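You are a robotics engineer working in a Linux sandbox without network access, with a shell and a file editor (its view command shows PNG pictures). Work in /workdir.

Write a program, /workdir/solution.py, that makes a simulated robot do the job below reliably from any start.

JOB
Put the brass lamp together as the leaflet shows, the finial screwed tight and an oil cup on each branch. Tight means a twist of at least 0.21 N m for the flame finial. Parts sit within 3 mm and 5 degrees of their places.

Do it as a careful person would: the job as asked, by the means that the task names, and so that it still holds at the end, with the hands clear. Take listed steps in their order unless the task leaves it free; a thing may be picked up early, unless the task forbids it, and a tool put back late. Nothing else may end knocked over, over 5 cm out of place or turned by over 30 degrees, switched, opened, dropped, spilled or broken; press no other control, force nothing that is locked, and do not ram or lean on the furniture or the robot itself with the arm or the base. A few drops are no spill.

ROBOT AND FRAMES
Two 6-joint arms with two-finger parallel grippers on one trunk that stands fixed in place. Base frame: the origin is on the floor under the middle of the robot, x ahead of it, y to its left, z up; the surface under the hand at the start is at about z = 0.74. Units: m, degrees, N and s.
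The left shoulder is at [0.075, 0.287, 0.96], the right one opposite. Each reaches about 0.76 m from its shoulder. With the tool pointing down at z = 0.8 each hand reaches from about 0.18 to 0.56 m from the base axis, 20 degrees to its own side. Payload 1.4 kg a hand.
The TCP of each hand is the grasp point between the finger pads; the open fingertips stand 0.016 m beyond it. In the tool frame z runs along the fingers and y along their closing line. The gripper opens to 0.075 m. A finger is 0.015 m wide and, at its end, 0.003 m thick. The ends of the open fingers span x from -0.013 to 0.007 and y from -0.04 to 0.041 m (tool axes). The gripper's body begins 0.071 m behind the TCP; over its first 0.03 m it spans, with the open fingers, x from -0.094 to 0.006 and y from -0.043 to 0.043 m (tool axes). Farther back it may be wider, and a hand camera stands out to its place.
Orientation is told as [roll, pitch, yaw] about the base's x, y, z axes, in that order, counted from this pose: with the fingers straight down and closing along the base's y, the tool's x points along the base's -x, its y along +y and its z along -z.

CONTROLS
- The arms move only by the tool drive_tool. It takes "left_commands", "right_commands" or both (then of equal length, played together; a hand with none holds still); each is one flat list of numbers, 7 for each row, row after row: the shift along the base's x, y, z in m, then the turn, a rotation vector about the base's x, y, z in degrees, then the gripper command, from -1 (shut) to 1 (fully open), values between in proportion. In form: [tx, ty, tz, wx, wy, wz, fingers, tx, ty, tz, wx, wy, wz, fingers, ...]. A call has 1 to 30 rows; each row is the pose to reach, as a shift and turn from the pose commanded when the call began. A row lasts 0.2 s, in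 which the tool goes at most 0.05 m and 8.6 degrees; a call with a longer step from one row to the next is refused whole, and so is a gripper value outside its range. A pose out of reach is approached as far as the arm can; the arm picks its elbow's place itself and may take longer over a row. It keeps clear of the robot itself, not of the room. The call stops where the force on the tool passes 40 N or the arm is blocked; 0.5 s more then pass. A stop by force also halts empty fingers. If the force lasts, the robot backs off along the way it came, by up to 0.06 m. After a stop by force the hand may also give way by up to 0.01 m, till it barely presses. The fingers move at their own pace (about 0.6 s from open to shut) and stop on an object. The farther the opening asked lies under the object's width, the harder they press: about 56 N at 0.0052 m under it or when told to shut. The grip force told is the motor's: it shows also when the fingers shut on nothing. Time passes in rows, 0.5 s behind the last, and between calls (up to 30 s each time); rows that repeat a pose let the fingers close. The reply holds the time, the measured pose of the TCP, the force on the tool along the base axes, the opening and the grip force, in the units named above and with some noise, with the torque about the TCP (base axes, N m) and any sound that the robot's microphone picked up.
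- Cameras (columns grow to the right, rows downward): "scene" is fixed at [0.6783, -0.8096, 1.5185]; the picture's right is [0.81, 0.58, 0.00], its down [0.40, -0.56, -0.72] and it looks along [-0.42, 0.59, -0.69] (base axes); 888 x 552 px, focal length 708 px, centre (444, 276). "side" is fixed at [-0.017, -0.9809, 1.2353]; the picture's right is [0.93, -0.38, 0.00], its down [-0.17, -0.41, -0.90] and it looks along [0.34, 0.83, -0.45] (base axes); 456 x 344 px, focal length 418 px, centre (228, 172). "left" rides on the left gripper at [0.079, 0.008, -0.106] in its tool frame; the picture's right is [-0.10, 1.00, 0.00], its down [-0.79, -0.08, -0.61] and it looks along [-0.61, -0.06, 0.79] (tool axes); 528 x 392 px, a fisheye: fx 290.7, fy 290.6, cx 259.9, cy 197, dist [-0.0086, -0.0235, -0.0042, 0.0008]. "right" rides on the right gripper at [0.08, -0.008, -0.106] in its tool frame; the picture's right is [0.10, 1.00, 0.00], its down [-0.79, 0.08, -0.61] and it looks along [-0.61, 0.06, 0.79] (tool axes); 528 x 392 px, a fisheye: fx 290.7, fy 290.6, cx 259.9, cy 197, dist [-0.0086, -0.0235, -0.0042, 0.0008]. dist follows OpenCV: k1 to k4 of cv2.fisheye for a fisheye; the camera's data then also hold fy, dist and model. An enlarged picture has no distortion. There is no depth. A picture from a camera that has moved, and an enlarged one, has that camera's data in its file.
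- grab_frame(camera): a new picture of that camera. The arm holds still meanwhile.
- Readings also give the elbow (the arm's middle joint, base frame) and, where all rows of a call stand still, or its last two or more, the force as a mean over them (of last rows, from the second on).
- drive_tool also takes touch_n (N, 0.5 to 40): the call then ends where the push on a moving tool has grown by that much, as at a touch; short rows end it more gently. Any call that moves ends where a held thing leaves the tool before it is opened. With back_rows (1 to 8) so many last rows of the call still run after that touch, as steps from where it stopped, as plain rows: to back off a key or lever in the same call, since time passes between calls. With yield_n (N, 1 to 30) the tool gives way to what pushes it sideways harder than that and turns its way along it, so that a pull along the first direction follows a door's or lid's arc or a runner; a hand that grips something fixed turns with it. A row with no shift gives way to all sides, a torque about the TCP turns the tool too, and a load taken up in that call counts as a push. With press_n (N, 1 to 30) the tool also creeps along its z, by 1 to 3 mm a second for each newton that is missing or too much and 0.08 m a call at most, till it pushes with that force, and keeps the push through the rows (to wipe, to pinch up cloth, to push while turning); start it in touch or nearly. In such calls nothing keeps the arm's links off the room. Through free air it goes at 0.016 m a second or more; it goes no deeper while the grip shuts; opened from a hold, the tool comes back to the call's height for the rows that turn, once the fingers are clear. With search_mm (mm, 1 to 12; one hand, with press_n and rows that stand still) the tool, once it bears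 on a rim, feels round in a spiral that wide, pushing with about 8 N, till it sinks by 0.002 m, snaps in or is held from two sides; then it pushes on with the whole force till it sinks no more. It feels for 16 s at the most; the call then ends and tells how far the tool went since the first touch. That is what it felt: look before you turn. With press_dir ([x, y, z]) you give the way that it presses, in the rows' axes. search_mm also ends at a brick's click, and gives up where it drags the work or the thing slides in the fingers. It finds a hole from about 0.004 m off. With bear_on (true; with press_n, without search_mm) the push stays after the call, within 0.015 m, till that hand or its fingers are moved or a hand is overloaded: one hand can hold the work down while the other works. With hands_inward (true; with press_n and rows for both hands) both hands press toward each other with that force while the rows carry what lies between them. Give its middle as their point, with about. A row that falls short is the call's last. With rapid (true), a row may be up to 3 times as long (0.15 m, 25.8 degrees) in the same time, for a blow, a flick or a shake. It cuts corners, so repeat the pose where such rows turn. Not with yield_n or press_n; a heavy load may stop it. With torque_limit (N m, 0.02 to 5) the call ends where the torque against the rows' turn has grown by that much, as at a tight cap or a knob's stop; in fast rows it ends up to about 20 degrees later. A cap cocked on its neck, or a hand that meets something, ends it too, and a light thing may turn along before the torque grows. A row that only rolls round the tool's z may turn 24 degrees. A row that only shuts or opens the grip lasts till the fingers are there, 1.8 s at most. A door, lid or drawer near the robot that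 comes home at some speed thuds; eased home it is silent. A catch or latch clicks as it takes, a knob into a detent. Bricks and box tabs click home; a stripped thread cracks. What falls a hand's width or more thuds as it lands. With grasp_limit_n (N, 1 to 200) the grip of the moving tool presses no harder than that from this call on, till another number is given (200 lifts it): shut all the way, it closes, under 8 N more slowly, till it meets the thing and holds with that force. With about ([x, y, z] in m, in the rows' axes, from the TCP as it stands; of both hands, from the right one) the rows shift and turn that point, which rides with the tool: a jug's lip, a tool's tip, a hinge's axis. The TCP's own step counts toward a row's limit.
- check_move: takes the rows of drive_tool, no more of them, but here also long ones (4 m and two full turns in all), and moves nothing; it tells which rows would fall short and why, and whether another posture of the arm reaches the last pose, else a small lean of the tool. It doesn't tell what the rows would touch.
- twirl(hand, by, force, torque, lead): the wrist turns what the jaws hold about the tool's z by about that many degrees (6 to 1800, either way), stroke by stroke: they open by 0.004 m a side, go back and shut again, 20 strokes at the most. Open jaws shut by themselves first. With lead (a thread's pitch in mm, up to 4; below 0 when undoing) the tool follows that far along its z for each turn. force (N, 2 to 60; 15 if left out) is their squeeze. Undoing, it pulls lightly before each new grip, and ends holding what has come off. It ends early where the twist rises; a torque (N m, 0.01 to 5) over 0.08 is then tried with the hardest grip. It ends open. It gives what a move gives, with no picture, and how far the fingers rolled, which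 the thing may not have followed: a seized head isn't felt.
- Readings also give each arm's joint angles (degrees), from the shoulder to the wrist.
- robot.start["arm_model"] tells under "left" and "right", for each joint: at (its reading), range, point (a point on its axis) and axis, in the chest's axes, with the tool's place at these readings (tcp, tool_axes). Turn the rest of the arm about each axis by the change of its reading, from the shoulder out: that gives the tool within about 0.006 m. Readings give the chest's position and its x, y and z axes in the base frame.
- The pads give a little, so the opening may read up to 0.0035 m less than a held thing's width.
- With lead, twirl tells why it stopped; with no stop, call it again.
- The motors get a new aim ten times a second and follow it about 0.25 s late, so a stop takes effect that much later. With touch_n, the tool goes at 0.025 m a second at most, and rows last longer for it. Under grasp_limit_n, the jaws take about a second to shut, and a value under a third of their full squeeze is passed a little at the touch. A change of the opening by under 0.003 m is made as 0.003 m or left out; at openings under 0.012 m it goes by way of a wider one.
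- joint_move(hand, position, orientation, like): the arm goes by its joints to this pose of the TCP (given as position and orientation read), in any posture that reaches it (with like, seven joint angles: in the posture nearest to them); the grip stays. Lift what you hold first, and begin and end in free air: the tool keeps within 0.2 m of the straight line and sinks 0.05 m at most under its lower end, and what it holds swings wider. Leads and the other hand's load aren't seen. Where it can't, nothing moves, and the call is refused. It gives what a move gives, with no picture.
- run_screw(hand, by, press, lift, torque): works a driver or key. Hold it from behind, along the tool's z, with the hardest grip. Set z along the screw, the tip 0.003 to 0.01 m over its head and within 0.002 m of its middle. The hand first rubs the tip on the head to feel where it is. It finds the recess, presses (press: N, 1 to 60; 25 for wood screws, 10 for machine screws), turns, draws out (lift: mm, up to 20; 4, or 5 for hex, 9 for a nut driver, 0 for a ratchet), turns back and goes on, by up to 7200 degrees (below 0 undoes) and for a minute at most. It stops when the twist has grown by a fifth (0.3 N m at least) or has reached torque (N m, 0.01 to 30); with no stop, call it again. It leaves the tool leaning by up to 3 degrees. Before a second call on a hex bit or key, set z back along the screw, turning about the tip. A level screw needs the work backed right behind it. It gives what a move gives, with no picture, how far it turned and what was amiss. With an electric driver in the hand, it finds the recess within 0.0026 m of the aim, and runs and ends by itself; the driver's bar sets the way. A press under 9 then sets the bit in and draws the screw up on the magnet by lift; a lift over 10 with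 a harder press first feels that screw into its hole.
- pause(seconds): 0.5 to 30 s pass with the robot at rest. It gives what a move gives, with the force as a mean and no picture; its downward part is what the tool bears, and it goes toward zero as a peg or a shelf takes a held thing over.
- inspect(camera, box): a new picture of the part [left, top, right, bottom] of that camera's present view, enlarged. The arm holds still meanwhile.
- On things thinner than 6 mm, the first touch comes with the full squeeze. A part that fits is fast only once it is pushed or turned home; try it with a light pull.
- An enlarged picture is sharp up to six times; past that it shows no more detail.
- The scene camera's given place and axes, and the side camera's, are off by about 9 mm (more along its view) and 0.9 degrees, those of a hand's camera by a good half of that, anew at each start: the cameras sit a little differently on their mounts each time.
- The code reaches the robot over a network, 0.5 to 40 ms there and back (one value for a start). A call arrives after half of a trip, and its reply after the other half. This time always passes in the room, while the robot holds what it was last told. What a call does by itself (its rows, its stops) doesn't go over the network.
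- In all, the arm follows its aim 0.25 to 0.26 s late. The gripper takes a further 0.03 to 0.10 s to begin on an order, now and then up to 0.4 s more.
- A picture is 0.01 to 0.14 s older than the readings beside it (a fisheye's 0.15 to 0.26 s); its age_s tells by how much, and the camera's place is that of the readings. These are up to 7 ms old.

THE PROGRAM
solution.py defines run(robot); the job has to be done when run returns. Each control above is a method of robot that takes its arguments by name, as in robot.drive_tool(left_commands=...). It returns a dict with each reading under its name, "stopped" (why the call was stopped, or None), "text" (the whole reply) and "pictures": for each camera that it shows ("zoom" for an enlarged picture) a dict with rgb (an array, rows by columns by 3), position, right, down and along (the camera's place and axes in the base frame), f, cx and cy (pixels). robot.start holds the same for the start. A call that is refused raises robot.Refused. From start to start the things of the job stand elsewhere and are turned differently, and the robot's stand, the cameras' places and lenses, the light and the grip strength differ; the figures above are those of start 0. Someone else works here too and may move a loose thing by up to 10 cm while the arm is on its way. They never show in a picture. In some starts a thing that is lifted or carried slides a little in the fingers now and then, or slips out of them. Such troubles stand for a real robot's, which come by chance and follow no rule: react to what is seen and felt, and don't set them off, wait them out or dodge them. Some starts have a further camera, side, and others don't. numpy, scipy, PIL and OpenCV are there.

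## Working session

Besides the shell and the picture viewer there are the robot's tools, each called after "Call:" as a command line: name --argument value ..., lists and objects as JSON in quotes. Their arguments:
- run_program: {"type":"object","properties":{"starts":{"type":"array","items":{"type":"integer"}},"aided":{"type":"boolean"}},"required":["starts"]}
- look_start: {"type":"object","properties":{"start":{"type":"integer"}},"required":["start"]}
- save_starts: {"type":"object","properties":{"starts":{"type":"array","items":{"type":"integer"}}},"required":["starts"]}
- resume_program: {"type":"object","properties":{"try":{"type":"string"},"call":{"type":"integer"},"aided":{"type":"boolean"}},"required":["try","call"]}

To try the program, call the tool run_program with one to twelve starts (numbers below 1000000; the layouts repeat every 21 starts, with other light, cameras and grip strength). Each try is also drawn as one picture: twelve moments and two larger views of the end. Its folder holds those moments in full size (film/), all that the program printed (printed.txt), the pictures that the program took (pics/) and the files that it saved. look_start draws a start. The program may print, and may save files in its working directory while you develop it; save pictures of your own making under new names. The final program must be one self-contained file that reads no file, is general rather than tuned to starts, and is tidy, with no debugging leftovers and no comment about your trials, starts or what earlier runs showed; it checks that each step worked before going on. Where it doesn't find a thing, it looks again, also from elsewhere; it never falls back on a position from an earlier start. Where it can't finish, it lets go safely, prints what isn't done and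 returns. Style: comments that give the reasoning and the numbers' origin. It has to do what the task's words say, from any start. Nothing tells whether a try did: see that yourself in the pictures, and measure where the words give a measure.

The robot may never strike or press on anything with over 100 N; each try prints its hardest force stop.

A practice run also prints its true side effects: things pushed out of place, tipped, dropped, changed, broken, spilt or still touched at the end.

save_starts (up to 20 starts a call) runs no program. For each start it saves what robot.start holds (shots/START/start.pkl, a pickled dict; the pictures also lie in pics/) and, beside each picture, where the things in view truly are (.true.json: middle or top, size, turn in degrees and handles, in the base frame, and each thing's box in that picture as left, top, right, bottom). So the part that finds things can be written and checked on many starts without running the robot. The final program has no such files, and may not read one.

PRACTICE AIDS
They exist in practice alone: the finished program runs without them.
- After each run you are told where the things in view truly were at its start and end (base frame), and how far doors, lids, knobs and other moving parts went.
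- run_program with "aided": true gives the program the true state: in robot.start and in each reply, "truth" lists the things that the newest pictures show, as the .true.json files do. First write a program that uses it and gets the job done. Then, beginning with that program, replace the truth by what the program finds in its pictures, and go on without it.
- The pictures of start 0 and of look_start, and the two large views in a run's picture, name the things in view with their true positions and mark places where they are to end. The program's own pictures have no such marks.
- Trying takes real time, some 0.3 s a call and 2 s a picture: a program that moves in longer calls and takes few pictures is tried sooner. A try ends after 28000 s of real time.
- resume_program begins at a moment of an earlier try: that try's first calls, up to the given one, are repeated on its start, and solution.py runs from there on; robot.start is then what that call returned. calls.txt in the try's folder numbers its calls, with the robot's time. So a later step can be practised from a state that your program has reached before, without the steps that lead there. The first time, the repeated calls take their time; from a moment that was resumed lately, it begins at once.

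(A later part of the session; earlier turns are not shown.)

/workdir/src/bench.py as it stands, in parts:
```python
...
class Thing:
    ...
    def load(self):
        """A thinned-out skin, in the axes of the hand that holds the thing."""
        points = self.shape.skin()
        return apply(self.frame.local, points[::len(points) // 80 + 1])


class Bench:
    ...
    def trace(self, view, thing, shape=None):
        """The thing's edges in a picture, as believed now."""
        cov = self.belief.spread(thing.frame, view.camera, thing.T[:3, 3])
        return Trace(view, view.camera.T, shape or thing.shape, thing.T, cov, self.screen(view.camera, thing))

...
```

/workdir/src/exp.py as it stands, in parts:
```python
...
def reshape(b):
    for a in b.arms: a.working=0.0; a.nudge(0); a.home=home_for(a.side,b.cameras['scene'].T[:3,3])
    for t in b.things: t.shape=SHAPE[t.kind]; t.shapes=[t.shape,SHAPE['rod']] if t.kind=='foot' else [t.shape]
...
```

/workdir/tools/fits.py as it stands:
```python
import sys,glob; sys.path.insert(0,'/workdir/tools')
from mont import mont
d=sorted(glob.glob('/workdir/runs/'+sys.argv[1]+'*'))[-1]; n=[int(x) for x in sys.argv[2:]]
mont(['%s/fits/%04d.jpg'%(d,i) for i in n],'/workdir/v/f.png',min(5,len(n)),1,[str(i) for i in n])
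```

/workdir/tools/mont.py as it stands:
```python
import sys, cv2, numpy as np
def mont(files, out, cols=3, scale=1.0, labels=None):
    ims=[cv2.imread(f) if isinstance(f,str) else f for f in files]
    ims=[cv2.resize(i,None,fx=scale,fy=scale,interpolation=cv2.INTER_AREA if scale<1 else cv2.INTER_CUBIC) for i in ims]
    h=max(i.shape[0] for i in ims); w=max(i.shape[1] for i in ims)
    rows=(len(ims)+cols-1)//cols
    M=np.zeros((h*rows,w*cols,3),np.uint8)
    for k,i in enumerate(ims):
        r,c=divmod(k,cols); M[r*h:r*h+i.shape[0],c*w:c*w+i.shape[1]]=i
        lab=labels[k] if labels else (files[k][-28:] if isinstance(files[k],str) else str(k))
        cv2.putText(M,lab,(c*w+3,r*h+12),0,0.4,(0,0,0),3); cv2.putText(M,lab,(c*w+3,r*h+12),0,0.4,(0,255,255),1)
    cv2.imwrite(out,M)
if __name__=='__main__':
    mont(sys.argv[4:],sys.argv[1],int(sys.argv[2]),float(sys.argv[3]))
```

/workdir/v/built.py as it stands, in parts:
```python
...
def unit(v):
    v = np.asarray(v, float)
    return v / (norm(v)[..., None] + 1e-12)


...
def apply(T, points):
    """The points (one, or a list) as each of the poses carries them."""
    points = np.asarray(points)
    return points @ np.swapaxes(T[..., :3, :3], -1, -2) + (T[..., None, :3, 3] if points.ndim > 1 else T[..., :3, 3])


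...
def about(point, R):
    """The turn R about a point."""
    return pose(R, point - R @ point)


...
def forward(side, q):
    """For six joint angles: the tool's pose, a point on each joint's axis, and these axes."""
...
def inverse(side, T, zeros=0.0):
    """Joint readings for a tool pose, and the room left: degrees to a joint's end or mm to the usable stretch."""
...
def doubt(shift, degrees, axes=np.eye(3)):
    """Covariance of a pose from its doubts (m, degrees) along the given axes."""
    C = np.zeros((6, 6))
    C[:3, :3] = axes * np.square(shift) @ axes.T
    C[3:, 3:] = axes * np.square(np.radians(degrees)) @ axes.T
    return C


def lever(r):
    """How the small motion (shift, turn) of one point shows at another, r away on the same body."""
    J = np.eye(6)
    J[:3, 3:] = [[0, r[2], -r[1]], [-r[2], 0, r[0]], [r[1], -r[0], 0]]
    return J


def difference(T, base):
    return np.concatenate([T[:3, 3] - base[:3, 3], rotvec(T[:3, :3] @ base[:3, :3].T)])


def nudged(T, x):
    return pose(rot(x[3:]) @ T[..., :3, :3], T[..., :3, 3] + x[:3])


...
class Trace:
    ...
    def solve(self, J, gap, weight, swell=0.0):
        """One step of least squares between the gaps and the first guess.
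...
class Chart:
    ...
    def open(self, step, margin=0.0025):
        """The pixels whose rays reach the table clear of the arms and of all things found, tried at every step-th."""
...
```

```bash
cd /workdir/tools; cat > ident2.py <<'E'
from sim0 import *
from scipy.optimize import minimize
np.set_printoptions(precision=2,suppress=True,linewidth=200)
D=pickle.load(open('/workdir/v/ident.pkl','rb'))
def torques(side,q):
    T,pts,ax=forward(side,q)
    masses=[(1,.9,(pts[1]+pts[2])/2),(2,1.0,(pts[2]+pts[3])/2),(3,.45,(pts[3]+pts[4])/2),(5,.9,apply(T,[-.035,0,-.125]))]
    return np.array([sum(9.81*m*ax[j]@np.cross(c-pts[j],-UP) for k,m,c in masses if k>=j) for j in range(6)])
def build(side,rows):
    # constant model first
    z=np.zeros(6); seat=np.eye(4)
    for it in range(4):
        Hs=np.diag(1/np.r_[np.radians([2]*6),[.005]*3,[.05]*3]**2); g=-Hs@np.r_[np.radians(z),difference(seat,np.eye(4))]; out=[]
        for d in rows:
            q=inverse(side,d['read'])[0]; T0,pts,ax=forward(side,q+z); T=T0@seat
            Tm=d['C']@inv(d['local']); L=lever(Tm[:3,3]-d['C'][:3,3]); S=L@d['S']@L.T
            r=difference(Tm,T); Jq=np.vstack([np.cross(ax,T[:3,3]-pts).T,ax.T]); Js=np.kron(np.eye(2),T0[:3,:3])
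            J=np.hstack([Jq,Js]); Wt=np.linalg.inv(S+doubt(.001,.25)); Hs=Hs+J.T@Wt@J; g=g+J.T@Wt@r
            out.append(dict(q=q,T=T,r=r+J@np.r_[np.radians(z),difference(seat,np.eye(4))],res=r,S=S,Jq=Jq,Js=Js,pts=pts,ax=ax,tau=torques(side,q),way=np.sign(q-d['before']),cmd=inverse(side,d['command'])[0]))
        x=np.linalg.solve(Hs,g); z=z+np.degrees(x[:6]); seat=nudged(seat,x[6:])
    return out,z,seat
ARMS=[]
for s,data in D.items():
    for side in SIDES:
        rows=[d for d in data if d['side']==side and d['nf']>=2 and np.trace(d['S'][:3,:3])<.003**2]
        out,z,seat=build(side,rows); ARMS.append((s,side,out))
        if __name__=='__main__':
            R=np.array([o['res'] for o in out])
            print(s,side,len(rows),'zeros',z,'seat',difference(seat,np.eye(4))*[1e3,1e3,1e3,57.3,57.3,57.3],'rms',np.sqrt((R**2).mean(0))*[1e3,1e3,1e3,57.3,57.3,57.3])
E
python3 ident2.py
```

```text
93 left 63 zeros [ 0.57  0.    0.36 -0.97  0.87 -0.71] seat [ 0.39 -0.1  -1.54 -0.36  0.01  1.49] rms [1.66 1.74 1.29 0.43 0.35 0.23]
93 right 56 zeros [-1.26  2.12 -2.09  4.92 -0.97 -0.3 ] seat [-6.75 -0.7  11.88  0.6   0.05 -0.43] rms [8.2  8.43 4.12 0.54 0.55 0.36]
88 left 60 zeros [ 0.49  1.78 -2.1   3.7   1.87 -0.55] seat [-0.78  0.22  3.66 -0.09  0.65  1.08] rms [4.63 5.92 3.04 0.47 0.26 0.22]
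88 right 59 zeros [ 0.02 -0.4   1.09 -1.81 -0.7  -0.54] seat [ 2.18 -0.87 -5.03  0.14 -0.08 -0.88] rms [1.71 1.12 1.58 0.32 0.31 0.21]
104 left 60 zeros [-0.5  -0.38  1.02 -1.41 -1.36 -0.09] seat [ 0.5   0.17 -2.56 -0.15 -0.2   0.15] rms [1.47 1.56 1.94 0.48 0.4  0.2 ]
104 right 57 zeros [ 0.14 -1.32  2.59 -4.45 -0.69  0.41] seat [ 3.61  0.28 -6.63  0.14 -0.41  0.76] rms [4.64 4.15 2.87 0.34 0.41 0.27]
0 left 63 zeros [ 0.78 -0.58  1.26 -1.94  1.72  0.81] seat [ 1.04 -1.7  -2.96 -0.14  0.05 -1.23] rms [1.96 1.33 1.84 0.39 0.49 0.21]
0 right 62 zeros [ 0.07 -0.05  0.77 -1.14  0.02  0.34] seat [ 1.22  0.68 -3.01  0.2  -0.14  0.52] rms [1.35 1.14 2.43 0.45 0.45 0.2 ]
12 left 60 zeros [-0.65  0.91 -0.85  1.86 -0.13  0.9 ] seat [-0.24 -1.14  0.73  0.32  0.44 -1.56] rms [2.63 3.72 1.62 0.28 0.21 0.24]
12 right 62 zeros [ 0.43  0.71 -0.73  0.82  1.52 -0.1 ] seat [ 0.52  0.25 -0.5   0.15  0.38 -0.27] rms [1.8  2.36 1.13 0.27 0.28 0.17]
```

```bash
cd /workdir/tools; cat > ident3.py <<'E'
from ident2 import *
def feats(o,side):
    q=np.radians(o['q']); Jq=o['Jq']; T=o['T']; F={}
    F['zero']=Jq*np.radians(1); F['seat_t']=o['Js'][:,:3]*.001; F['seat_r']=o['Js'][:,3:]*np.radians(1)
    L=lever(T[:3,3]-SHOULDER[side]); F['base_t']=L[:,:3]*.001; F['base_r']=L[:,3:]*np.radians(1)
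    for j in range(6):
        F['gain%d'%j]=Jq[:,j:j+1]*np.radians(1)*(q[j]-[0,.5,1.6,0,1.57,0][j])
        F['sin%d'%j]=Jq[:,j:j+1]*np.radians(1)*[np.sin(2*q[j]),np.cos(2*q[j])]
        F['way%d'%j]=Jq[:,j:j+1]*np.radians(1)*o['way'][j]
        F['zero%d'%j]=Jq[:,j:j+1]*np.radians(1)
        if j:
            F['tau%d'%j]=Jq[:,j:j+1]*np.radians(1)*o['tau'][j]
            F['sgn%d'%j]=Jq[:,j:j+1]*np.radians(1)*np.tanh(o['tau'][j]/.05)
    del F['zero']
    for j in (1,2,3): F['len%d'%j]=np.r_[unit(o['pts'][j+1]-o['pts'][j]),0,0,0][:,None]*.001
    F['world_r']=np.eye(6)[:,3:]*np.radians(1)
    for j in (1,2,3):   # link frames: twist about other axes
        u=unit(o['pts'][j+1]-o['pts'][j]); v=np.cross(u,o['ax'][j]); F['twist%d'%j]=lever(T[:3,3]-o['pts'][j])[:,3:]@np.c_[u,v]*np.radians(1)
    return F
def evidence(names,arm,sd,noise):
    s,side,out=arm; key=(s,side)
    FF=CACHE.setdefault(key,[feats(o,side) for o in out]) if key not in CACHE else CACHE[key]
    N=doubt(noise[0],noise[1]); H=0; g=0; c=0; ld=0
    for o,F in zip(out,FF):
        J=np.hstack([F[n]*sd.get(n,1) for n in names]); S=o['S']+N; W=np.linalg.inv(S)*o.get('w',1)
        H=H+J.T@W@J; g=g+J.T@W@o['r']; c+=o['r']@W@o['r']; ld+=np.linalg.slogdet(S)[1]
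    H=H+np.eye(len(g)); x=np.linalg.solve(H,g)
    R=np.array([o['r']-np.hstack([F[n]*sd.get(n,1) for n in names])@x for o,F in zip(out,FF)])
    sizes=[FF[0][n].shape[1] for n in names]; X=dict(zip(names,np.split(x,np.cumsum(sizes)[:-1])))
    return -(c-g@x+ld+np.linalg.slogdet(H)[1])/2,R,{n:X[n]*sd.get(n,1) for n in names}
CACHE={}
if __name__=='__main__':
    sd={'seat_t':4,'seat_r':2,'base_t':5,'len1':4,'len2':4,'len3':4,'world_r':2}
    names=['zero%d'%j for j in range(6)]+['seat_t','seat_r']; ALL=list(feats(ARMS[0][2][0],'left'))
    for step in range(7):
        base=sum(evidence(names,a,sd,(.001,.2))[0] for a in ARMS)
        gains=sorted(((sum(evidence(names+[n],a,sd,(.001,.2))[0] for a in ARMS)-base,n) for n in ALL if n not in names),reverse=True)
        print([(n,round(g)) for g,n in gains[:6]]); names.append(gains[0][1])
        print('   rms',np.sqrt((np.vstack([evidence(names,a,sd,(.001,.2))[1] for a in ARMS])**2).mean(0))*[1e3,1e3,1e3,57.3,57.3,57.3])
    for a in ARMS: print(a[:2],{k:v for k,v in evidence(names,a,sd,(.001,.2))[2].items()}.__repr__().replace('array',''))
E
time python3 ident3.py
```

```text
[('base_t', 7022), ('gain0', 2729), ('sin0', 2647), ('base_r', 1909), ('way0', 1268), ('len2', 1213)]
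   rms [1.14 1.23 1.42 0.36 0.34 0.19]
[('base_r', 1226), ('world_r', 998), ('tau1', 348), ('len2', 344), ('way0', 293), ('gain1', 290)]
   rms [0.96 1.13 0.91 0.21 0.24 0.19]
[('way0', 295), ('len2', 185), ('tau1', 182), ('gain0', 177), ('gain1', 172), ('sin0', 148)]
   rms [0.81 0.9  0.83 0.21 0.24 0.15]
[('tau1', 104), ('len2', 100), ('gain1', 97), ('gain2', 84), ('sin1', 65), ('gain4', 64)]
   rms [0.78 0.76 0.75 0.2  0.24 0.15]
[('tau3', 88), ('sgn3', 80), ('gain4', 59), ('tau4', 59), ('sgn4', 46), ('sin4', 42)]
   rms [0.79 0.74 0.74 0.19 0.2  0.14]
[('gain4', 113), ('tau4', 110), ('sin4', 97), ('sgn4', 93), ('len1', 33), ('way4', 23)]
   rms [0.77 0.73 0.72 0.16 0.19 0.12]
[('len1', 26), ('gain2', 16), ('len2', 8), ('tau5', -2), ('tau4', -2), ('sgn2', -3)]
   rms [0.65 0.7  0.72 0.16 0.18 0.12]
(93, 'left') {'zero0': ([-0.01]), 'zero1': ([0.18]), 'zero2': ([0.07]), 'zero3': ([-0.65]), 'zero4': ([0.57]), 'zero5': ([-0.57]), 'seat_t': ([ 0.17,  1.43, -1.09]), 'seat_r': ([-0.1 ,  0.05,  1.99]), 'base_t': ([-2.96, -4.14, -1.66]), 'base_r': ([-0.12, -1.09,  0.01]), 'way0': ([-0.14]), 'tau1': ([0.06]), 'tau3': ([0.52]), 'gain4': ([-0.44]), 'len1': ([-1.19])}
(93, 'right') {'zero0': ([-0.07]), 'zero1': ([-0.29]), 'zero2': ([0.4]), 'zero3': ([5.11]), 'zero4': ([-0.91]), 'zero5': ([0.01]), 'seat_t': ([-4.33, -0.29,  8.93]), 'seat_r': ([ 0.85, -0.21,  0.1 ]), 'base_t': ([22.06, -1.81, -3.52]), 'base_r': ([ 0.1 , -0.57, -0.07]), 'way0': ([-0.1]), 'tau1': ([0.06]), 'tau3': ([0.68]), 'gain4': ([-0.48]), 'len1': ([-2.3])}
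(88, 'left') {'zero0': ([0.36]), 'zero1': ([0.2]), 'zero2': ([0.15]), 'zero3': ([3.57]), 'zero4': ([1.88]), 'zero5': ([-0.31]), 'seat_t': ([ 0.3 ,  0.55, -0.1 ]), 'seat_r': ([-0.04,  0.5 ,  1.13]), 'base_t': ([14.77, -1.74, -3.74]), 'base_r': ([-0.12, -1.07, -0.36]), 'way0': ([-0.13]), 'tau1': ([0.06]), 'tau3': ([0.56]), 'gain4': ([-0.49]), 'len1': ([-1.96])}
(88, 'right') {'zero0': ([-0.06]), 'zero1': ([-0.01]), 'zero2': ([0.35]), 'zero3': ([-1.57]), 'zero4': ([-0.81]), 'zero5': ([-0.32]), 'seat_t': ([ 1.08, -1.16, -2.77]), 'seat_r': ([-0.02,  0.08, -1.05]), 'base_t': ([-4.8 , -0.2 , -0.16]), 'base_r': ([-0.07, -0.77, -0.06]), 'way0': ([-0.13]), 'tau1': ([0.06]), 'tau3': ([0.31]), 'gain4': ([-0.39]), 'len1': ([-0.51])}
(104, 'left') {'zero0': ([-0.18]), 'zero1': ([0.26]), 'zero2': ([0.56]), 'zero3': ([-1.34]), 'zero4': ([-1.52]), 'zero5': ([-0.02]), 'seat_t': ([-0.01, -0.21, -0.36]), 'seat_r': ([-0.22, -0.04,  0.11]), 'base_t': ([-2.75,  2.44, -0.15]), 'base_r': ([-0.15, -1.27,  0.18]), 'way0': ([-0.14]), 'tau1': ([0.07]), 'tau3': ([0.52]), 'gain4': ([-0.48]), 'len1': ([-0.66])}
(104, 'right') {'zero0': ([-0.08]), 'zero1': ([-0.03]), 'zero2': ([-0.21]), 'zero3': ([-3.35]), 'zero4': ([-0.78]), 'zero5': ([0.22]), 'seat_t': ([ 0.77,  0.28, -1.36]), 'seat_r': ([ 0.04, -0.05,  0.82]), 'base_t': ([-14.3 ,  -0.58,   0.27]), 'base_r': ([-0.01, -0.65, -0.08]), 'way0': ([-0.14]), 'tau1': ([0.05]), 'tau3': ([0.38]), 'gain4': ([-0.45]), 'len1': ([-1.45])}
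(0, 'left') {'zero0': ([0.23]), 'zero1': ([-0.07]), 'zero2': ([0.43]), 'zero3': ([-1.6]), 'zero4': ([1.41]), 'zero5': ([0.42]), 'seat_t': ([ 0.48, -1.2 , -0.79]), 'seat_r': ([-0.  ,  0.18, -1.47]), 'base_t': ([-4.73, -0.49, -0.53]), 'base_r': ([-0.03, -0.99, -0.23]), 'way0': ([-0.11]), 'tau1': ([0.06]), 'tau3': ([0.58]), 'gain4': ([-0.47]), 'len1': ([-1.09])}
(0, 'right') {'zero0': ([-0.08]), 'zero1': ([0.43]), 'zero2': ([0.2]), 'zero3': ([-0.95]), 'zero4': ([-0.32]), 'zero5': ([0.18]), 'seat_t': ([ 0.43,  0.07, -0.81]), 'seat_r': ([0.01, 0.13, 0.7 ]), 'base_t': ([-4.11,  0.6 , -0.71]), 'base_r': ([-0.07, -1.27, -0.08]), 'way0': ([-0.13]), 'tau1': ([0.06]), 'tau3': ([0.55]), 'gain4': ([-0.42]), 'len1': ([-0.69])}
(12, 'left') {'zero0': ([-0.05]), 'zero1': ([-0.16]), 'zero2': ([0.41]), 'zero3': ([1.77]), 'zero4': ([-0.2]), 'zero5': ([0.65]), 'seat_t': ([ 0.47, -2.03, -0.63]), 'seat_r': ([ 0.16,  0.32, -2.22]), 'base_t': ([ 8.94,  1.97, -0.95]), 'base_r': ([-0.06, -0.5 ,  0.05]), 'way0': ([-0.13]), 'tau1': ([0.05]), 'tau3': ([0.45]), 'gain4': ([-0.44]), 'len1': ([-1.16])}
(12, 'right') {'zero0': ([0.29]), 'zero1': ([-0.]), 'zero2': ([-0.01]), 'zero3': ([0.73]), 'zero4': ([1.41]), 'zero5': ([-0.06]), 'seat_t': ([ 0.64, -0.46, -1.01]), 'seat_r': ([ 0.09,  0.35, -0.15]), 'base_t': ([ 4.11,  1.54, -1.09]), 'base_r': ([-0.01, -0.61,  0.29]), 'way0': ([-0.13]), 'tau1': ([0.06]), 'tau3': ([0.62]), 'gain4': ([-0.45]), 'len1': ([-0.72])}
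real	0m10.977s
user	0m11.103s
sys	0m0.060s
```

```bash
cd /workdir/tools; cat > ident4.py <<'E'
from ident2 import *
import sys
def torques2(side,q,com,mh):
    T,pts,ax=forward(side,q)
    masses=[(1,.9,(pts[1]+pts[2])/2),(2,1.0,(pts[2]+pts[3])/2),(3,.45,(pts[3]+pts[4])/2),(5,mh,apply(T,com))]
    return np.array([sum(9.81*m*ax[j]@np.cross(c-pts[j],-UP) for k,m,c in masses if k>=j) for j in range(6)])
def model(side,q,x,flex):
    T,pts,ax=forward(side,q+np.degrees(x[:6])+flex)
    B=about(SHOULDER[side],rot(x[9:12])); B[:3,3]+=x[6:9]
    Tt=B@T@nudged(np.eye(4),x[12:18])
    J=np.hstack([np.vstack([np.cross(ax,T[:3,3]-pts).T,ax.T]),lever(T[:3,3]-SHOULDER[side]),np.kron(np.eye(2),T[:3,:3])])
    return Tt,J,pts,ax
def shared(side,d,q,J,pts,ax,names):
    tau=torques2(side,q,[-.035,0,-.125],.9); way=np.sign(q-d['before']); cols=[]
    for n in names:
        j=int(n[-1]); k=n[:-1]
        if k=='len': cols.append(np.r_[unit(pts[j+1]-pts[j]),0,0,0]*.001); continue
        v={'tau':tau[j],'sgn':np.tanh(tau[j]/.04),'way':way[j],'wayl':way[j]*(1-np.tanh(abs(tau[j])/.1)),'gain':np.radians(q[j]-[0,30,90,0,90,0][j])}[k]
        cols.append(J[:,j]*np.radians(v))
    return np.array(cols).T
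PRI=np.r_[np.radians([.6,.6,.6,3,1.5,1.5]),.015,.006,.005,np.radians([.5,1.2,.5]),.001,.001,.001,np.radians([.25,.25,.25])]
SETS=[(s,side,[d for d in data if d['side']==side and d['nf']>=2 and np.trace(d['S'][:3,:3])<.003**2]) for s,data in D.items() for side in SIDES]
def fit(names,noise=(.0005,.12),X=None):
    n=len(names); X=np.zeros(18*len(SETS)+n); pri=np.r_[np.tile(PRI,len(SETS)),np.ones(n)]
    for it in range(4):
        H=np.diag(pri**-2.); g=-X/pri**2; c=(X**2/pri**2).sum(); R=[]; ld=0
        for a,(s,side,rows) in enumerate(SETS):
            idx=np.r_[18*a:18*a+18,len(X)-n:len(X)]
            for d in rows:
                q=d.setdefault('qq',inverse(side,d['read'])[0]); T,J,pts,ax=model(side,q,X[18*a:18*a+18],0)
                key=tuple(names); F=shared(side,d,q,J,pts,ax,names)
                Tm=d['C']@inv(d['local']); L=lever(Tm[:3,3]-d['C'][:3,3]); S=L@d['S']@L.T+doubt(*noise)
                r=difference(Tm,T)-F@X[len(X)-n:]; W=np.linalg.inv(S); chi=r@W@r; w=(16)/(10+chi) if it else 1
                JJ=np.hstack([J,F]); H[np.ix_(idx,idx)]+=w*JJ.T@W@JJ; g[idx]+=w*JJ.T@W@r; c+=16*np.log(1+chi/10); ld+=np.linalg.slogdet(S)[1]; R.append(r)
        X=X+np.linalg.solve(H,g)
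    return -(c+ld+np.linalg.slogdet(H)[1])/2,X,np.array(R),np.sqrt(np.diag(np.linalg.inv(H)))
if __name__=='__main__':
    for names in (['way0','tau1','tau2','tau3','tau4','tau5'],['way0','tau1','tau2','tau3','tau4','tau5','sgn1','sgn2','sgn3','sgn4','sgn5'],
      ['way0','tau1','tau2','tau3','tau4','tau5','sgn1','sgn2','sgn3','sgn4','sgn5','len1','len2','len3','wayl3','wayl4','wayl5','way1','way2','gain0','gain1','gain2','gain3','gain4','gain5']):
        e,X,R,sd=fit(names); print(round(e),'rms',np.sqrt((R**2).mean(0))*[1e3,1e3,1e3,57.3,57.3,57.3],'mad',1.48*np.median(np.abs(R),0)*[1e3,1e3,1e3,57.3,57.3,57.3])
        print('  ',' '.join('%s %.3f(%.0f)'%(n,v,abs(v/u)) for n,v,u in zip(names,X[-len(names):],sd[-len(names):])))
    U=np.r_[[57.3]*6,[1e3]*3,[57.3]*3,[1e3]*3,[57.3]*3]
    for a,(s,side,_) in enumerate(SETS): print('%3d'%s,side[0],X[18*a:18*a+18]*U)
    print('sd   ',sd[:18]*U)
E
time python3 ident4.py
```

```text
20898 rms [0.76 0.75 0.73 0.16 0.19 0.13] mad [0.52 0.45 0.39 0.1  0.11 0.09]
   way0 -0.127(42) tau1 0.059(36) tau2 0.044(8) tau3 0.451(29) tau4 1.498(28) tau5 0.433(2)
20971 rms [0.74 0.75 0.73 0.15 0.19 0.13] mad [0.5  0.44 0.39 0.1  0.11 0.09]
   way0 -0.128(42) tau1 0.059(36) tau2 0.034(6) tau3 0.355(20) tau4 0.881(10) tau5 -0.551(1) sgn1 0.018(0) sgn2 0.103(1) sgn3 0.085(12) sgn4 0.085(8) sgn5 0.064(1)
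21093 rms [0.64 0.71 0.71 0.15 0.18 0.12] mad [0.41 0.41 0.35 0.09 0.1  0.08]
   way0 -0.123(38) tau1 0.062(5) tau2 0.020(2) tau3 0.437(9) tau4 0.270(1) tau5 -0.298(0) sgn1 0.156(1) sgn2 -0.041(0) sgn3 0.079(10) sgn4 0.077(7) sgn5 0.024(0) len1 -1.110(8) len2 -0.571(5) len3 -0.083(1) wayl3 -0.011(1) wayl4 -0.041(5) wayl5 -0.025(4) way1 -0.018(5) way2 -0.005(2) gain0 -0.031(2) gain1 -0.026(0) gain2 0.048(1) gain3 0.051(1) gain4 -0.196(4) gain5 -0.007(1)
 93 l [ 0.01  0.19 -0.1  -0.79  0.6  -2.48 -2.91 -4.11 -1.42 -0.11 -1.09 -0.    0.47 -0.02 -1.05 -0.07  0.1   0.07]
 93 r [-0.03 -0.38  0.07  5.27 -0.89  0.16 22.16 -1.89 -6.05  0.09 -0.55 -0.02 -4.34 -0.32  8.14  0.82 -0.18  0.02]
 88 l [ 0.43  0.11 -0.07  3.57  1.88 -1.39 14.8  -1.89 -4.65 -0.09 -1.03 -0.3   0.6  -0.15 -0.45 -0.03  0.53  0.05]
 88 r [-0.07 -0.03  0.12 -1.72 -0.81 -1.36 -4.9  -0.23  0.93 -0.04 -0.78 -0.05  1.32 -0.31 -2.21 -0.01  0.13 -0.02]
104 l [-0.22  0.34  0.24 -1.42 -1.54 -0.11 -2.91  2.34 -0.07 -0.1  -1.25  0.15  0.29 -0.17 -0.77 -0.2   0.02  0.01]
104 r [ -0.1   -0.2   -0.38  -3.47  -0.77   0.99 -14.44  -0.5    0.14   0.    -0.65  -0.07   0.94  -0.28  -0.9    0.03   0.01   0.04]
  0 l [ 0.26  0.01  0.16 -1.7   1.43  1.82 -4.93 -0.67 -0.58 -0.04 -0.97 -0.18  0.69 -0.07 -1.29 -0.02  0.25 -0.05]
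  0 r [-0.1   0.41 -0.05 -1.02 -0.32  0.83 -4.07  0.69 -0.54 -0.05 -1.27 -0.07  0.59 -0.43 -0.95  0.02  0.18  0.04]
 12 l [-0.05 -0.34  0.22  1.7  -0.19  2.82  9.19  1.91 -1.3  -0.05 -0.46  0.04  0.66 -0.32 -0.78  0.16  0.37 -0.06]
 12 r [ 0.34 -0.05 -0.24  0.69  1.42 -0.22  4.22  1.67 -1.15 -0.01 -0.6   0.24  0.76 -0.3  -1.39  0.08  0.39  0.01]
sd    [0.38 0.2  0.19 0.07 0.03 0.24 0.2  0.18 0.4  0.03 0.04 0.38 0.11 0.21 0.21 0.02 0.02 0.24]
real	0m9.227s
user	0m9.649s
sys	0m0.036s
```

```bash
cd /workdir; for r in runs/031_start* runs/033_start*; do echo "$r $(grep jaws $r/log.txt | awk '{printf "%s q%s %s %s %s %s| ", substr($3,1,1), $6, $11, $12, $13, $14}' | cut -c1-330)"; done; python3 tools/fits.py 031_start93 1 2 3 4 5 6 7 8; grep -n "def jaws" -B1 -A12 src/models.py
```

```text
runs/031_start102 l q0.90 [-0.1 -2.1 -4.4] | l q0.95 [-0.2 -0. 0.3] | l q0.98 [-0.1 -0.1 0.1] | l q0.92 [0. 0. 0.] | r q0.90 [-0.5 0.9 4.7] | r q0.87 [ 0.2 -0.3 -0.1]| r q0.74 [-0. 0.5 0.4] | r q0.79 [-0.1 0.5 0.4] | 
runs/031_start104 l q1.00 [-1. 1.7 -4.9] | l q1.00 [ 0.1 0.3 -0.| l q0.98 [ 0.7 0.4 -0.7]| l q1.00 [ 0.3 0.2 -0.3]| r q0.91 [-1.8 -2.4 -0.2] | r q1.00 [0.2 0.1 0. ]| r q0.97 [ 0.2 -0.2 -0.2]| r q0.97 [ 0.1 -0. -0.| 
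runs/031_start85 l q0.98 [0.9 2.7 0.1] | l q0.95 [-0.2 0.1 0.3] | l q1.00 [ 0.3 0.2 -0.3]| l q1.00 [ 0.2 0.1 -0.1]| r q0.95 [-5.5 0.8 3.3] | r q0.94 [-0.1 0.2 0.3] | r q0.94 [-0.5 0.3 0.5] | r q0.94 [0. 0. 0.1] | 
runs/031_start86 l q0.99 [ 4. 5.8 -4.3]| l q0.95 [ 0.1 0.3 -0.| l q0.96 [ 0.7 0.4 -0.6]| l q0.97 [ 0.3 0.2 -0.2]| r q0.97 [1.6 0.5 2.3] | r q0.98 [0.1 0.1 0.1] | r q0.96 [ 0. -0. -0.]| r q0.98 [ 0.1 -0. 0.| 
runs/031_start87 l q1.00 [-5.7 1.8 0.8] | l q1.00 [-0. 0.2 0.1] | l q1.00 [ 0.2 0.1 -0.1]| l q1.00 [ 0.1 0.1 -0.1]| r q0.96 [ 6.6 -2.5 -1.8]| r q1.00 [0.1 0.1 0.1] | r q0.96 [ 0.1 -0.1 -0.1]| r q0.93 [ 0.2 -0.1 -0.1]| 
runs/031_start88 l q0.97 [6. 2.3 0.9] | l q0.98 [ 0.2 0.3 -0.2]| l q0.98 [ 0.4 0.2 -0.3]| l q1.00 [ 0.2 0.2 -0.2]| r q0.99 [ 7.4 -3.4 -1.9]| r q0.87 [ 0.3 -0.1 -0.3]| r q1.00 [ 1.3 -0.7 -1.1]| r q0.76 [ 0.1 -0.1 -0.1]| 
runs/031_start89 l q0.99 [-3.3 -3.2 0.4] | l q0.99 [-0.1 0.1 0.2] | l q0.98 [ 0.3 0.2 -0.3]| l q1.00 [ 0.1 0.1 -0.| r q1.00 [ 0.9 -3.6 3.4]| r q0.97 [ 0.2 -0.1 0.1]| r q0.98 [ 0. -0.5 -0.4]| r q0.96 [ 0. -0.3 -0.2]| 
runs/031_start90 l q1.00 [-2.8 5.7 1.4] | l q1.00 [-0. 0.2 0.1] | l q1.00 [ 0.4 0.2 -0.4]| l q1.00 [ 0.2 0.2 -0.2]| r q0.99 [-0.6 7.3 -6.3] | r q1.00 [ 0.1 -0.1 0.1]| r q0.96 [ 0. -0.3 -0.2]| r q0.82 [ 0. -0.2 -0.1]| 
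runs/031_start91 l q0.94 [ 2.4 -2. 2.4]| l q0.96 [ 0.1 0.2 -0.| l q0.98 [ 0.2 0.1 -0.2]| l q1.00 [0. 0. 0.] | r q0.82 [-8. 5.2 7.3] | r q0.83 [-2. 1.3 2.1] | r q0.94 [-0.8 0.5 0.9] | r q0.96 [-0.3 0.2 0.4] | 
runs/031_start92 l q1.00 [ 6.5 2.8 -1.3]| l q0.99 [ 0.3 0.4 -0.2]| l q0.98 [ 0.5 0.3 -0.4]| l q1.00 [ 0.3 0.2 -0.2]| r q0.94 [-6.4 -1.8 1.1] | r q0.98 [-0.1 0.2 0.3] | r q0.89 [-0.3 0.2 0.3] | r q0.94 [-0.1 0.1 0.1] | 
runs/031_start93 l q0.99 [-6.6 0.5 -6.8] | l q1.00 [-0.2 0.3 -0.1] | l q1.00 [ 0. 0.6 -0.5]| l q0.98 [-0. 0.4 -0.3] | r q0.69 [-1.5 3.2 3.8] REJECTED| r q0.76 [-1.2 3.4 4. ]| r q0.45 [ 0.5 -0.3 -0.6]| r q0.35 [ 0. 0. -0.1]| 
runs/031_start99 l q0.97 [-0.4 0.7 -0.8] | l q1.00 [-0.1 0.2 0.1] | l q0.98 [ 0.5 0.3 -0.5]| l q1.00 [ 0.2 0.2 -0.1]| r q0.98 [ 1.6 -0.4 -3.9]| r q0.88 [0. 0. 0.] | r q0.96 [ 0.8 -0.4 -0.7]| r q0.80 [ 0. -0. -0.]| 
runs/033_start0 l q1.00 [ 0.6 -0.4 5.6]| l q0.97 [0. 0.2 0.1] | l q0.94 [ 0.4 0.2 -0.3]| l q0.98 [ 0.3 0.2 -0.2]| r q1.00 [ 2.5 -2.6 -2.| r q0.91 [-0.1 0.2 0.2] | r q0.98 [ 0.7 -0.5 -0.7]| r q0.83 [ 0.2 -0.1 -0.1]| 
runs/033_start104 l q1.00 [-1.1 1.8 -4.9] | l q1.00 [0.1 0.2 0. ]| l q0.98 [ 0.7 0.4 -0.7]| l q1.00 [ 0.3 0.2 -0.3]| r q0.92 [-2.2 -2.1 0.3] | r q0.98 [0. 0.1 0.1] | r q0.91 [ 0.5 -0.3 -0.4]| r q0.87 [ 0.1 -0. -0.| 
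runs/033_start12 l q0.94 [-1.1 -3.5 -0.9] | l q0.94 [ 0.3 0.4 -0.2]| l q0.96 [ 0.6 0.4 -0.5]| l q0.88 [ 0.2 0.2 -0.2]| r q0.96 [ 3.6 -2.1 -1.4]| r q0.87 [0.1 0.1 0. ]| r q0.97 [ 0.8 -0.5 -0.7]| r q0.78 [ 0.1 -0. 0.| 
runs/033_start88 l q0.97 [5.8 2.2 1.1] | l q0.97 [ 0.2 0.3 -0.1]| l q0.98 [ 0.5 0.3 -0.4]| l q1.00 [ 0.3 0.2 -0.2]| r q0.96 [ 8.1 -3.8 -2.6]| r q0.88 [ 0.4 -0.1 -0.2]| r q0.95 [ 1.3 -0.7 -1.1]| r q0.70 [ 0.3 -0.1 -0.2]| 
runs/033_start93 l q0.99 [-6.6 0.5 -6.8] | l q1.00 [-0.2 0.3 -0.1] | l q1.00 [ 0. 0.6 -0.5]| l q0.98 [-0. 0.4 -0.3] | r q0.73 [-2.6 4.1 4.8] | r q0.75 [ 0.3 -0.1 -0.1]| r q0.44 [-0.2 0.1 0.1] REJECTED| r q0.51 [-0.1 0.1 0. ]| 
73-
74:def jaws(width):
75-    """Both fingers at an opening, as one shape."""
76-    s = Shape(PLAIN)
77-    for sign in (1, -1):
78-        s.hulls += [len(s.pts) + h for h in SHAPE['finger'].hulls]
79-        s.pts = np.vstack([s.pts, (SHAPE['finger'].pts + [0, width / 2, 0]) * [1, sign, 1]])
80-    return s.finish()
```

View /workdir/v/f.png

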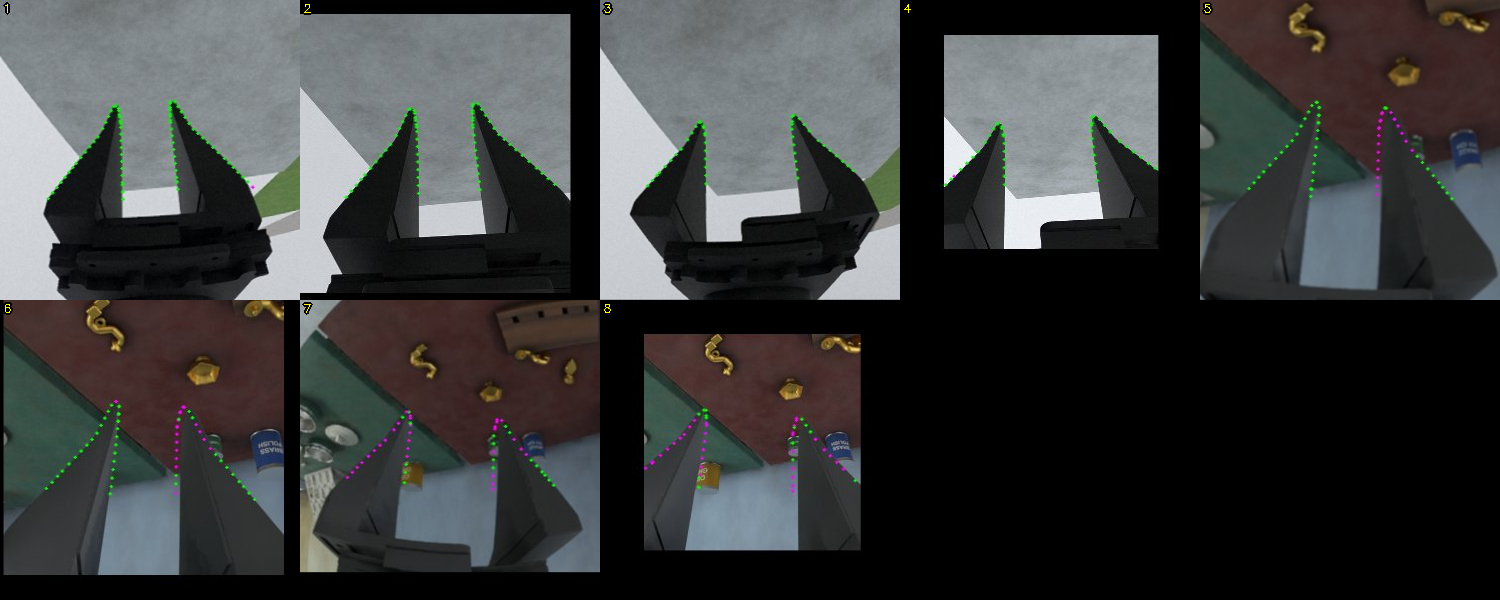

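```bash
cd /workdir
cd tools; cat > ident5.py <<'E'
import ident4; from ident4 import *
def shared(side,d,q,J,pts,ax,names):
    a=np.radians(q); p=a[1]+a[2]+a[3]; way=np.sign(q-d['before']); cols=[]
    for n in names:
        j=int(n[-1]); k=n[:-1]
        v={'u':np.sin(a[1]),'f':np.sin(a[1]+a[2]-FORE_BEND),'p':np.sin(p),'c':np.cos(p)*np.cos(a[4]),'way':way[j],'give':q[j]-d.setdefault('cq',inverse(side,d['command'])[0])[j],'cp':np.cos(p),'ps':np.sin(p)*np.sin(a[4])}[k]
        cols.append(J[:,j]*np.radians(v))
    return np.array(cols).T
ident4.shared=shared
U=np.r_[[57.3]*6,[1e3]*3,[57.3]*3,[1e3]*3,[57.3]*3]
for names in (['way0','u1','f1','p1','f2','p2','p3','c4','give1','give2','give3','give4','give5'],['way0','u1','f1','f2','p3','c4'],['way0','u1','f1','p3','c4']):
    e,X,R,sd=fit(names); print(round(e),'rms',np.sqrt((R**2).mean(0))*[1e3,1e3,1e3,57.3,57.3,57.3],'mad',1.48*np.median(np.abs(R),0)*[1e3,1e3,1e3,57.3,57.3,57.3])
    print('  ',' '.join('%s %.3f(%.0f)'%(n,v,abs(v/u)) for n,v,u in zip(names,X[-len(names):],sd[-len(names):])))
    Y=X[:180].reshape(10,18)*U; Z=np.delete(Y,1,0)
    print('mean',Y.mean(0)); print('sd  ',Y.std(0)); print('seat',Z.mean(0)[12:],Z.std(0)[12:])
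    for k in range(6,12):
        A=np.c_[np.ones(10),Y[:,3]]; c=np.linalg.lstsq(A,Y[:,k],rcond=None)[0]; print('   base',k-6,c,(Y[:,k]-A@c).std(ddof=2).round(2),end='')
    print()
print(Y)
E
python3 ident5.py
```

```text
20940 rms [0.75 0.74 0.72 0.16 0.19 0.12] mad [0.5  0.43 0.36 0.09 0.11 0.09]
   way0 -0.129(42) u1 0.447(36) f1 0.496(5) p1 0.129(4) f2 0.006(0) p2 -0.110(2) p3 0.682(16) c4 -0.524(23) give1 0.068(7) give2 0.060(6) give3 0.045(3) give4 0.075(4) give5 0.061(3)
mean [ 0.05 -0.23  0.25  0.22  0.08  0.11  1.65 -0.25 -2.62 -0.04 -0.89 -0.03  0.05 -0.23 -0.1   0.07  0.11  0.01]
sd   [ 0.21  0.26  0.17  2.56  1.11  1.51 10.37  1.88  2.13  0.06  0.28  0.14  1.52  0.11  2.83  0.27  0.2   0.04]
seat [ 0.55 -0.23 -1.03 -0.01  0.15  0.01] [0.29 0.12 0.45 0.1  0.17 0.04]
   base 0 [0.78 4.02] 1.16   base 1 [-0.21 -0.16] 2.06   base 2 [-2.46 -0.75] 1.03   base 3 [-0.05  0.01] 0.07   base 4 [-0.9   0.04] 0.3   base 5 [-0.03 -0.01] 0.16
20927 rms [0.76 0.75 0.73 0.16 0.19 0.13] mad [0.54 0.44 0.39 0.09 0.11 0.09]
   way0 -0.127(42) u1 0.426(36) f1 0.412(5) f2 0.041(1) p3 0.669(33) c4 -0.577(29)
mean [ 0.04 -0.11  0.18  0.25  0.07  0.11  1.64 -0.25 -2.56 -0.05 -0.89 -0.03  0.08 -0.23  0.01  0.07  0.11  0.01]
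sd   [ 0.21  0.26  0.18  2.56  1.11  1.51 10.37  1.88  2.1   0.06  0.29  0.14  1.53  0.11  2.82  0.27  0.2   0.04]
seat [ 0.58 -0.23 -0.92 -0.01  0.14  0.01] [0.29 0.11 0.45 0.1  0.17 0.04]
   base 0 [0.65 4.04] 1.17   base 1 [-0.22 -0.16] 2.05   base 2 [-2.38 -0.74] 1.03   base 3 [-0.05  0.01] 0.06   base 4 [-0.9   0.04] 0.3   base 5 [-0.02 -0.01] 0.16
20929 rms [0.76 0.75 0.73 0.16 0.19 0.13] mad [0.53 0.44 0.39 0.09 0.11 0.09]
   way0 -0.127(42) u1 0.427(36) f1 0.454(16) p3 0.669(33) c4 -0.578(29)
mean [ 0.04 -0.15  0.2   0.26  0.07  0.11  1.64 -0.25 -2.61 -0.05 -0.89 -0.03  0.08 -0.23  0.01  0.07  0.1   0.01]
sd   [ 0.21  0.26  0.18  2.56  1.11  1.51 10.37  1.88  2.1   0.06  0.29  0.14  1.53  0.11  2.82  0.27  0.2   0.04]
seat [ 0.58 -0.23 -0.92 -0.01  0.14  0.01] [0.29 0.11 0.45 0.1  0.17 0.04]
   base 0 [0.6  4.04] 1.17   base 1 [-0.21 -0.16] 2.05   base 2 [-2.42 -0.74] 1.03   base 3 [-0.05  0.01] 0.06   base 4 [-0.9   0.04] 0.3   base 5 [-0.02 -0.01] 0.16
[[ -0.     0.07   0.04  -0.61   0.59  -2.48  -3.01  -3.93  -2.67  -0.13  -1.12   0.     0.27  -0.1   -0.9   -0.09   0.02   0.07]
 [ -0.04  -0.55   0.25   5.43  -0.9    0.15  22.23  -1.99  -7.25   0.09  -0.56  -0.03  -4.43  -0.25   8.37   0.83  -0.25   0.02]
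 [  0.43  -0.03   0.13   3.71   1.87  -1.39  14.81  -1.85  -5.85  -0.11  -1.07  -0.3    0.49  -0.07  -0.34  -0.04   0.46   0.04]
 [ -0.07  -0.21   0.36  -1.59  -0.81  -1.35  -4.83  -0.26  -0.14  -0.04  -0.8   -0.05   1.24  -0.4   -2.    -0.01   0.04  -0.02]
 [ -0.22   0.21   0.45  -1.27  -1.53  -0.11  -2.9    2.36  -1.11  -0.12  -1.28   0.15   0.2   -0.15  -0.6   -0.2   -0.05   0.01]
 [ -0.1   -0.42  -0.11  -3.33  -0.78   0.99 -14.31  -0.54  -1.36   0.01  -0.68  -0.07   0.8   -0.32  -0.94   0.03  -0.06   0.04]
 [  0.26  -0.13   0.32  -1.52   1.41   1.84  -4.99  -0.46  -1.74  -0.05  -0.99  -0.18   0.5   -0.12  -1.11  -0.03   0.18  -0.05]
 [ -0.1    0.24   0.17  -0.87  -0.32   0.84  -4.03   0.51  -1.67  -0.05  -1.29  -0.07   0.45  -0.32  -0.73   0.02   0.09   0.04]
 [ -0.05  -0.48   0.41   1.84  -0.2    2.82   9.16   2.    -2.25  -0.05  -0.46   0.04   0.56  -0.31  -0.54   0.16   0.3   -0.06]
 [  0.33  -0.2    0.     0.79   1.42  -0.23   4.26   1.63  -2.01  -0.01  -0.62   0.23   0.72  -0.27  -1.11   0.07   0.31   0.01]]
```

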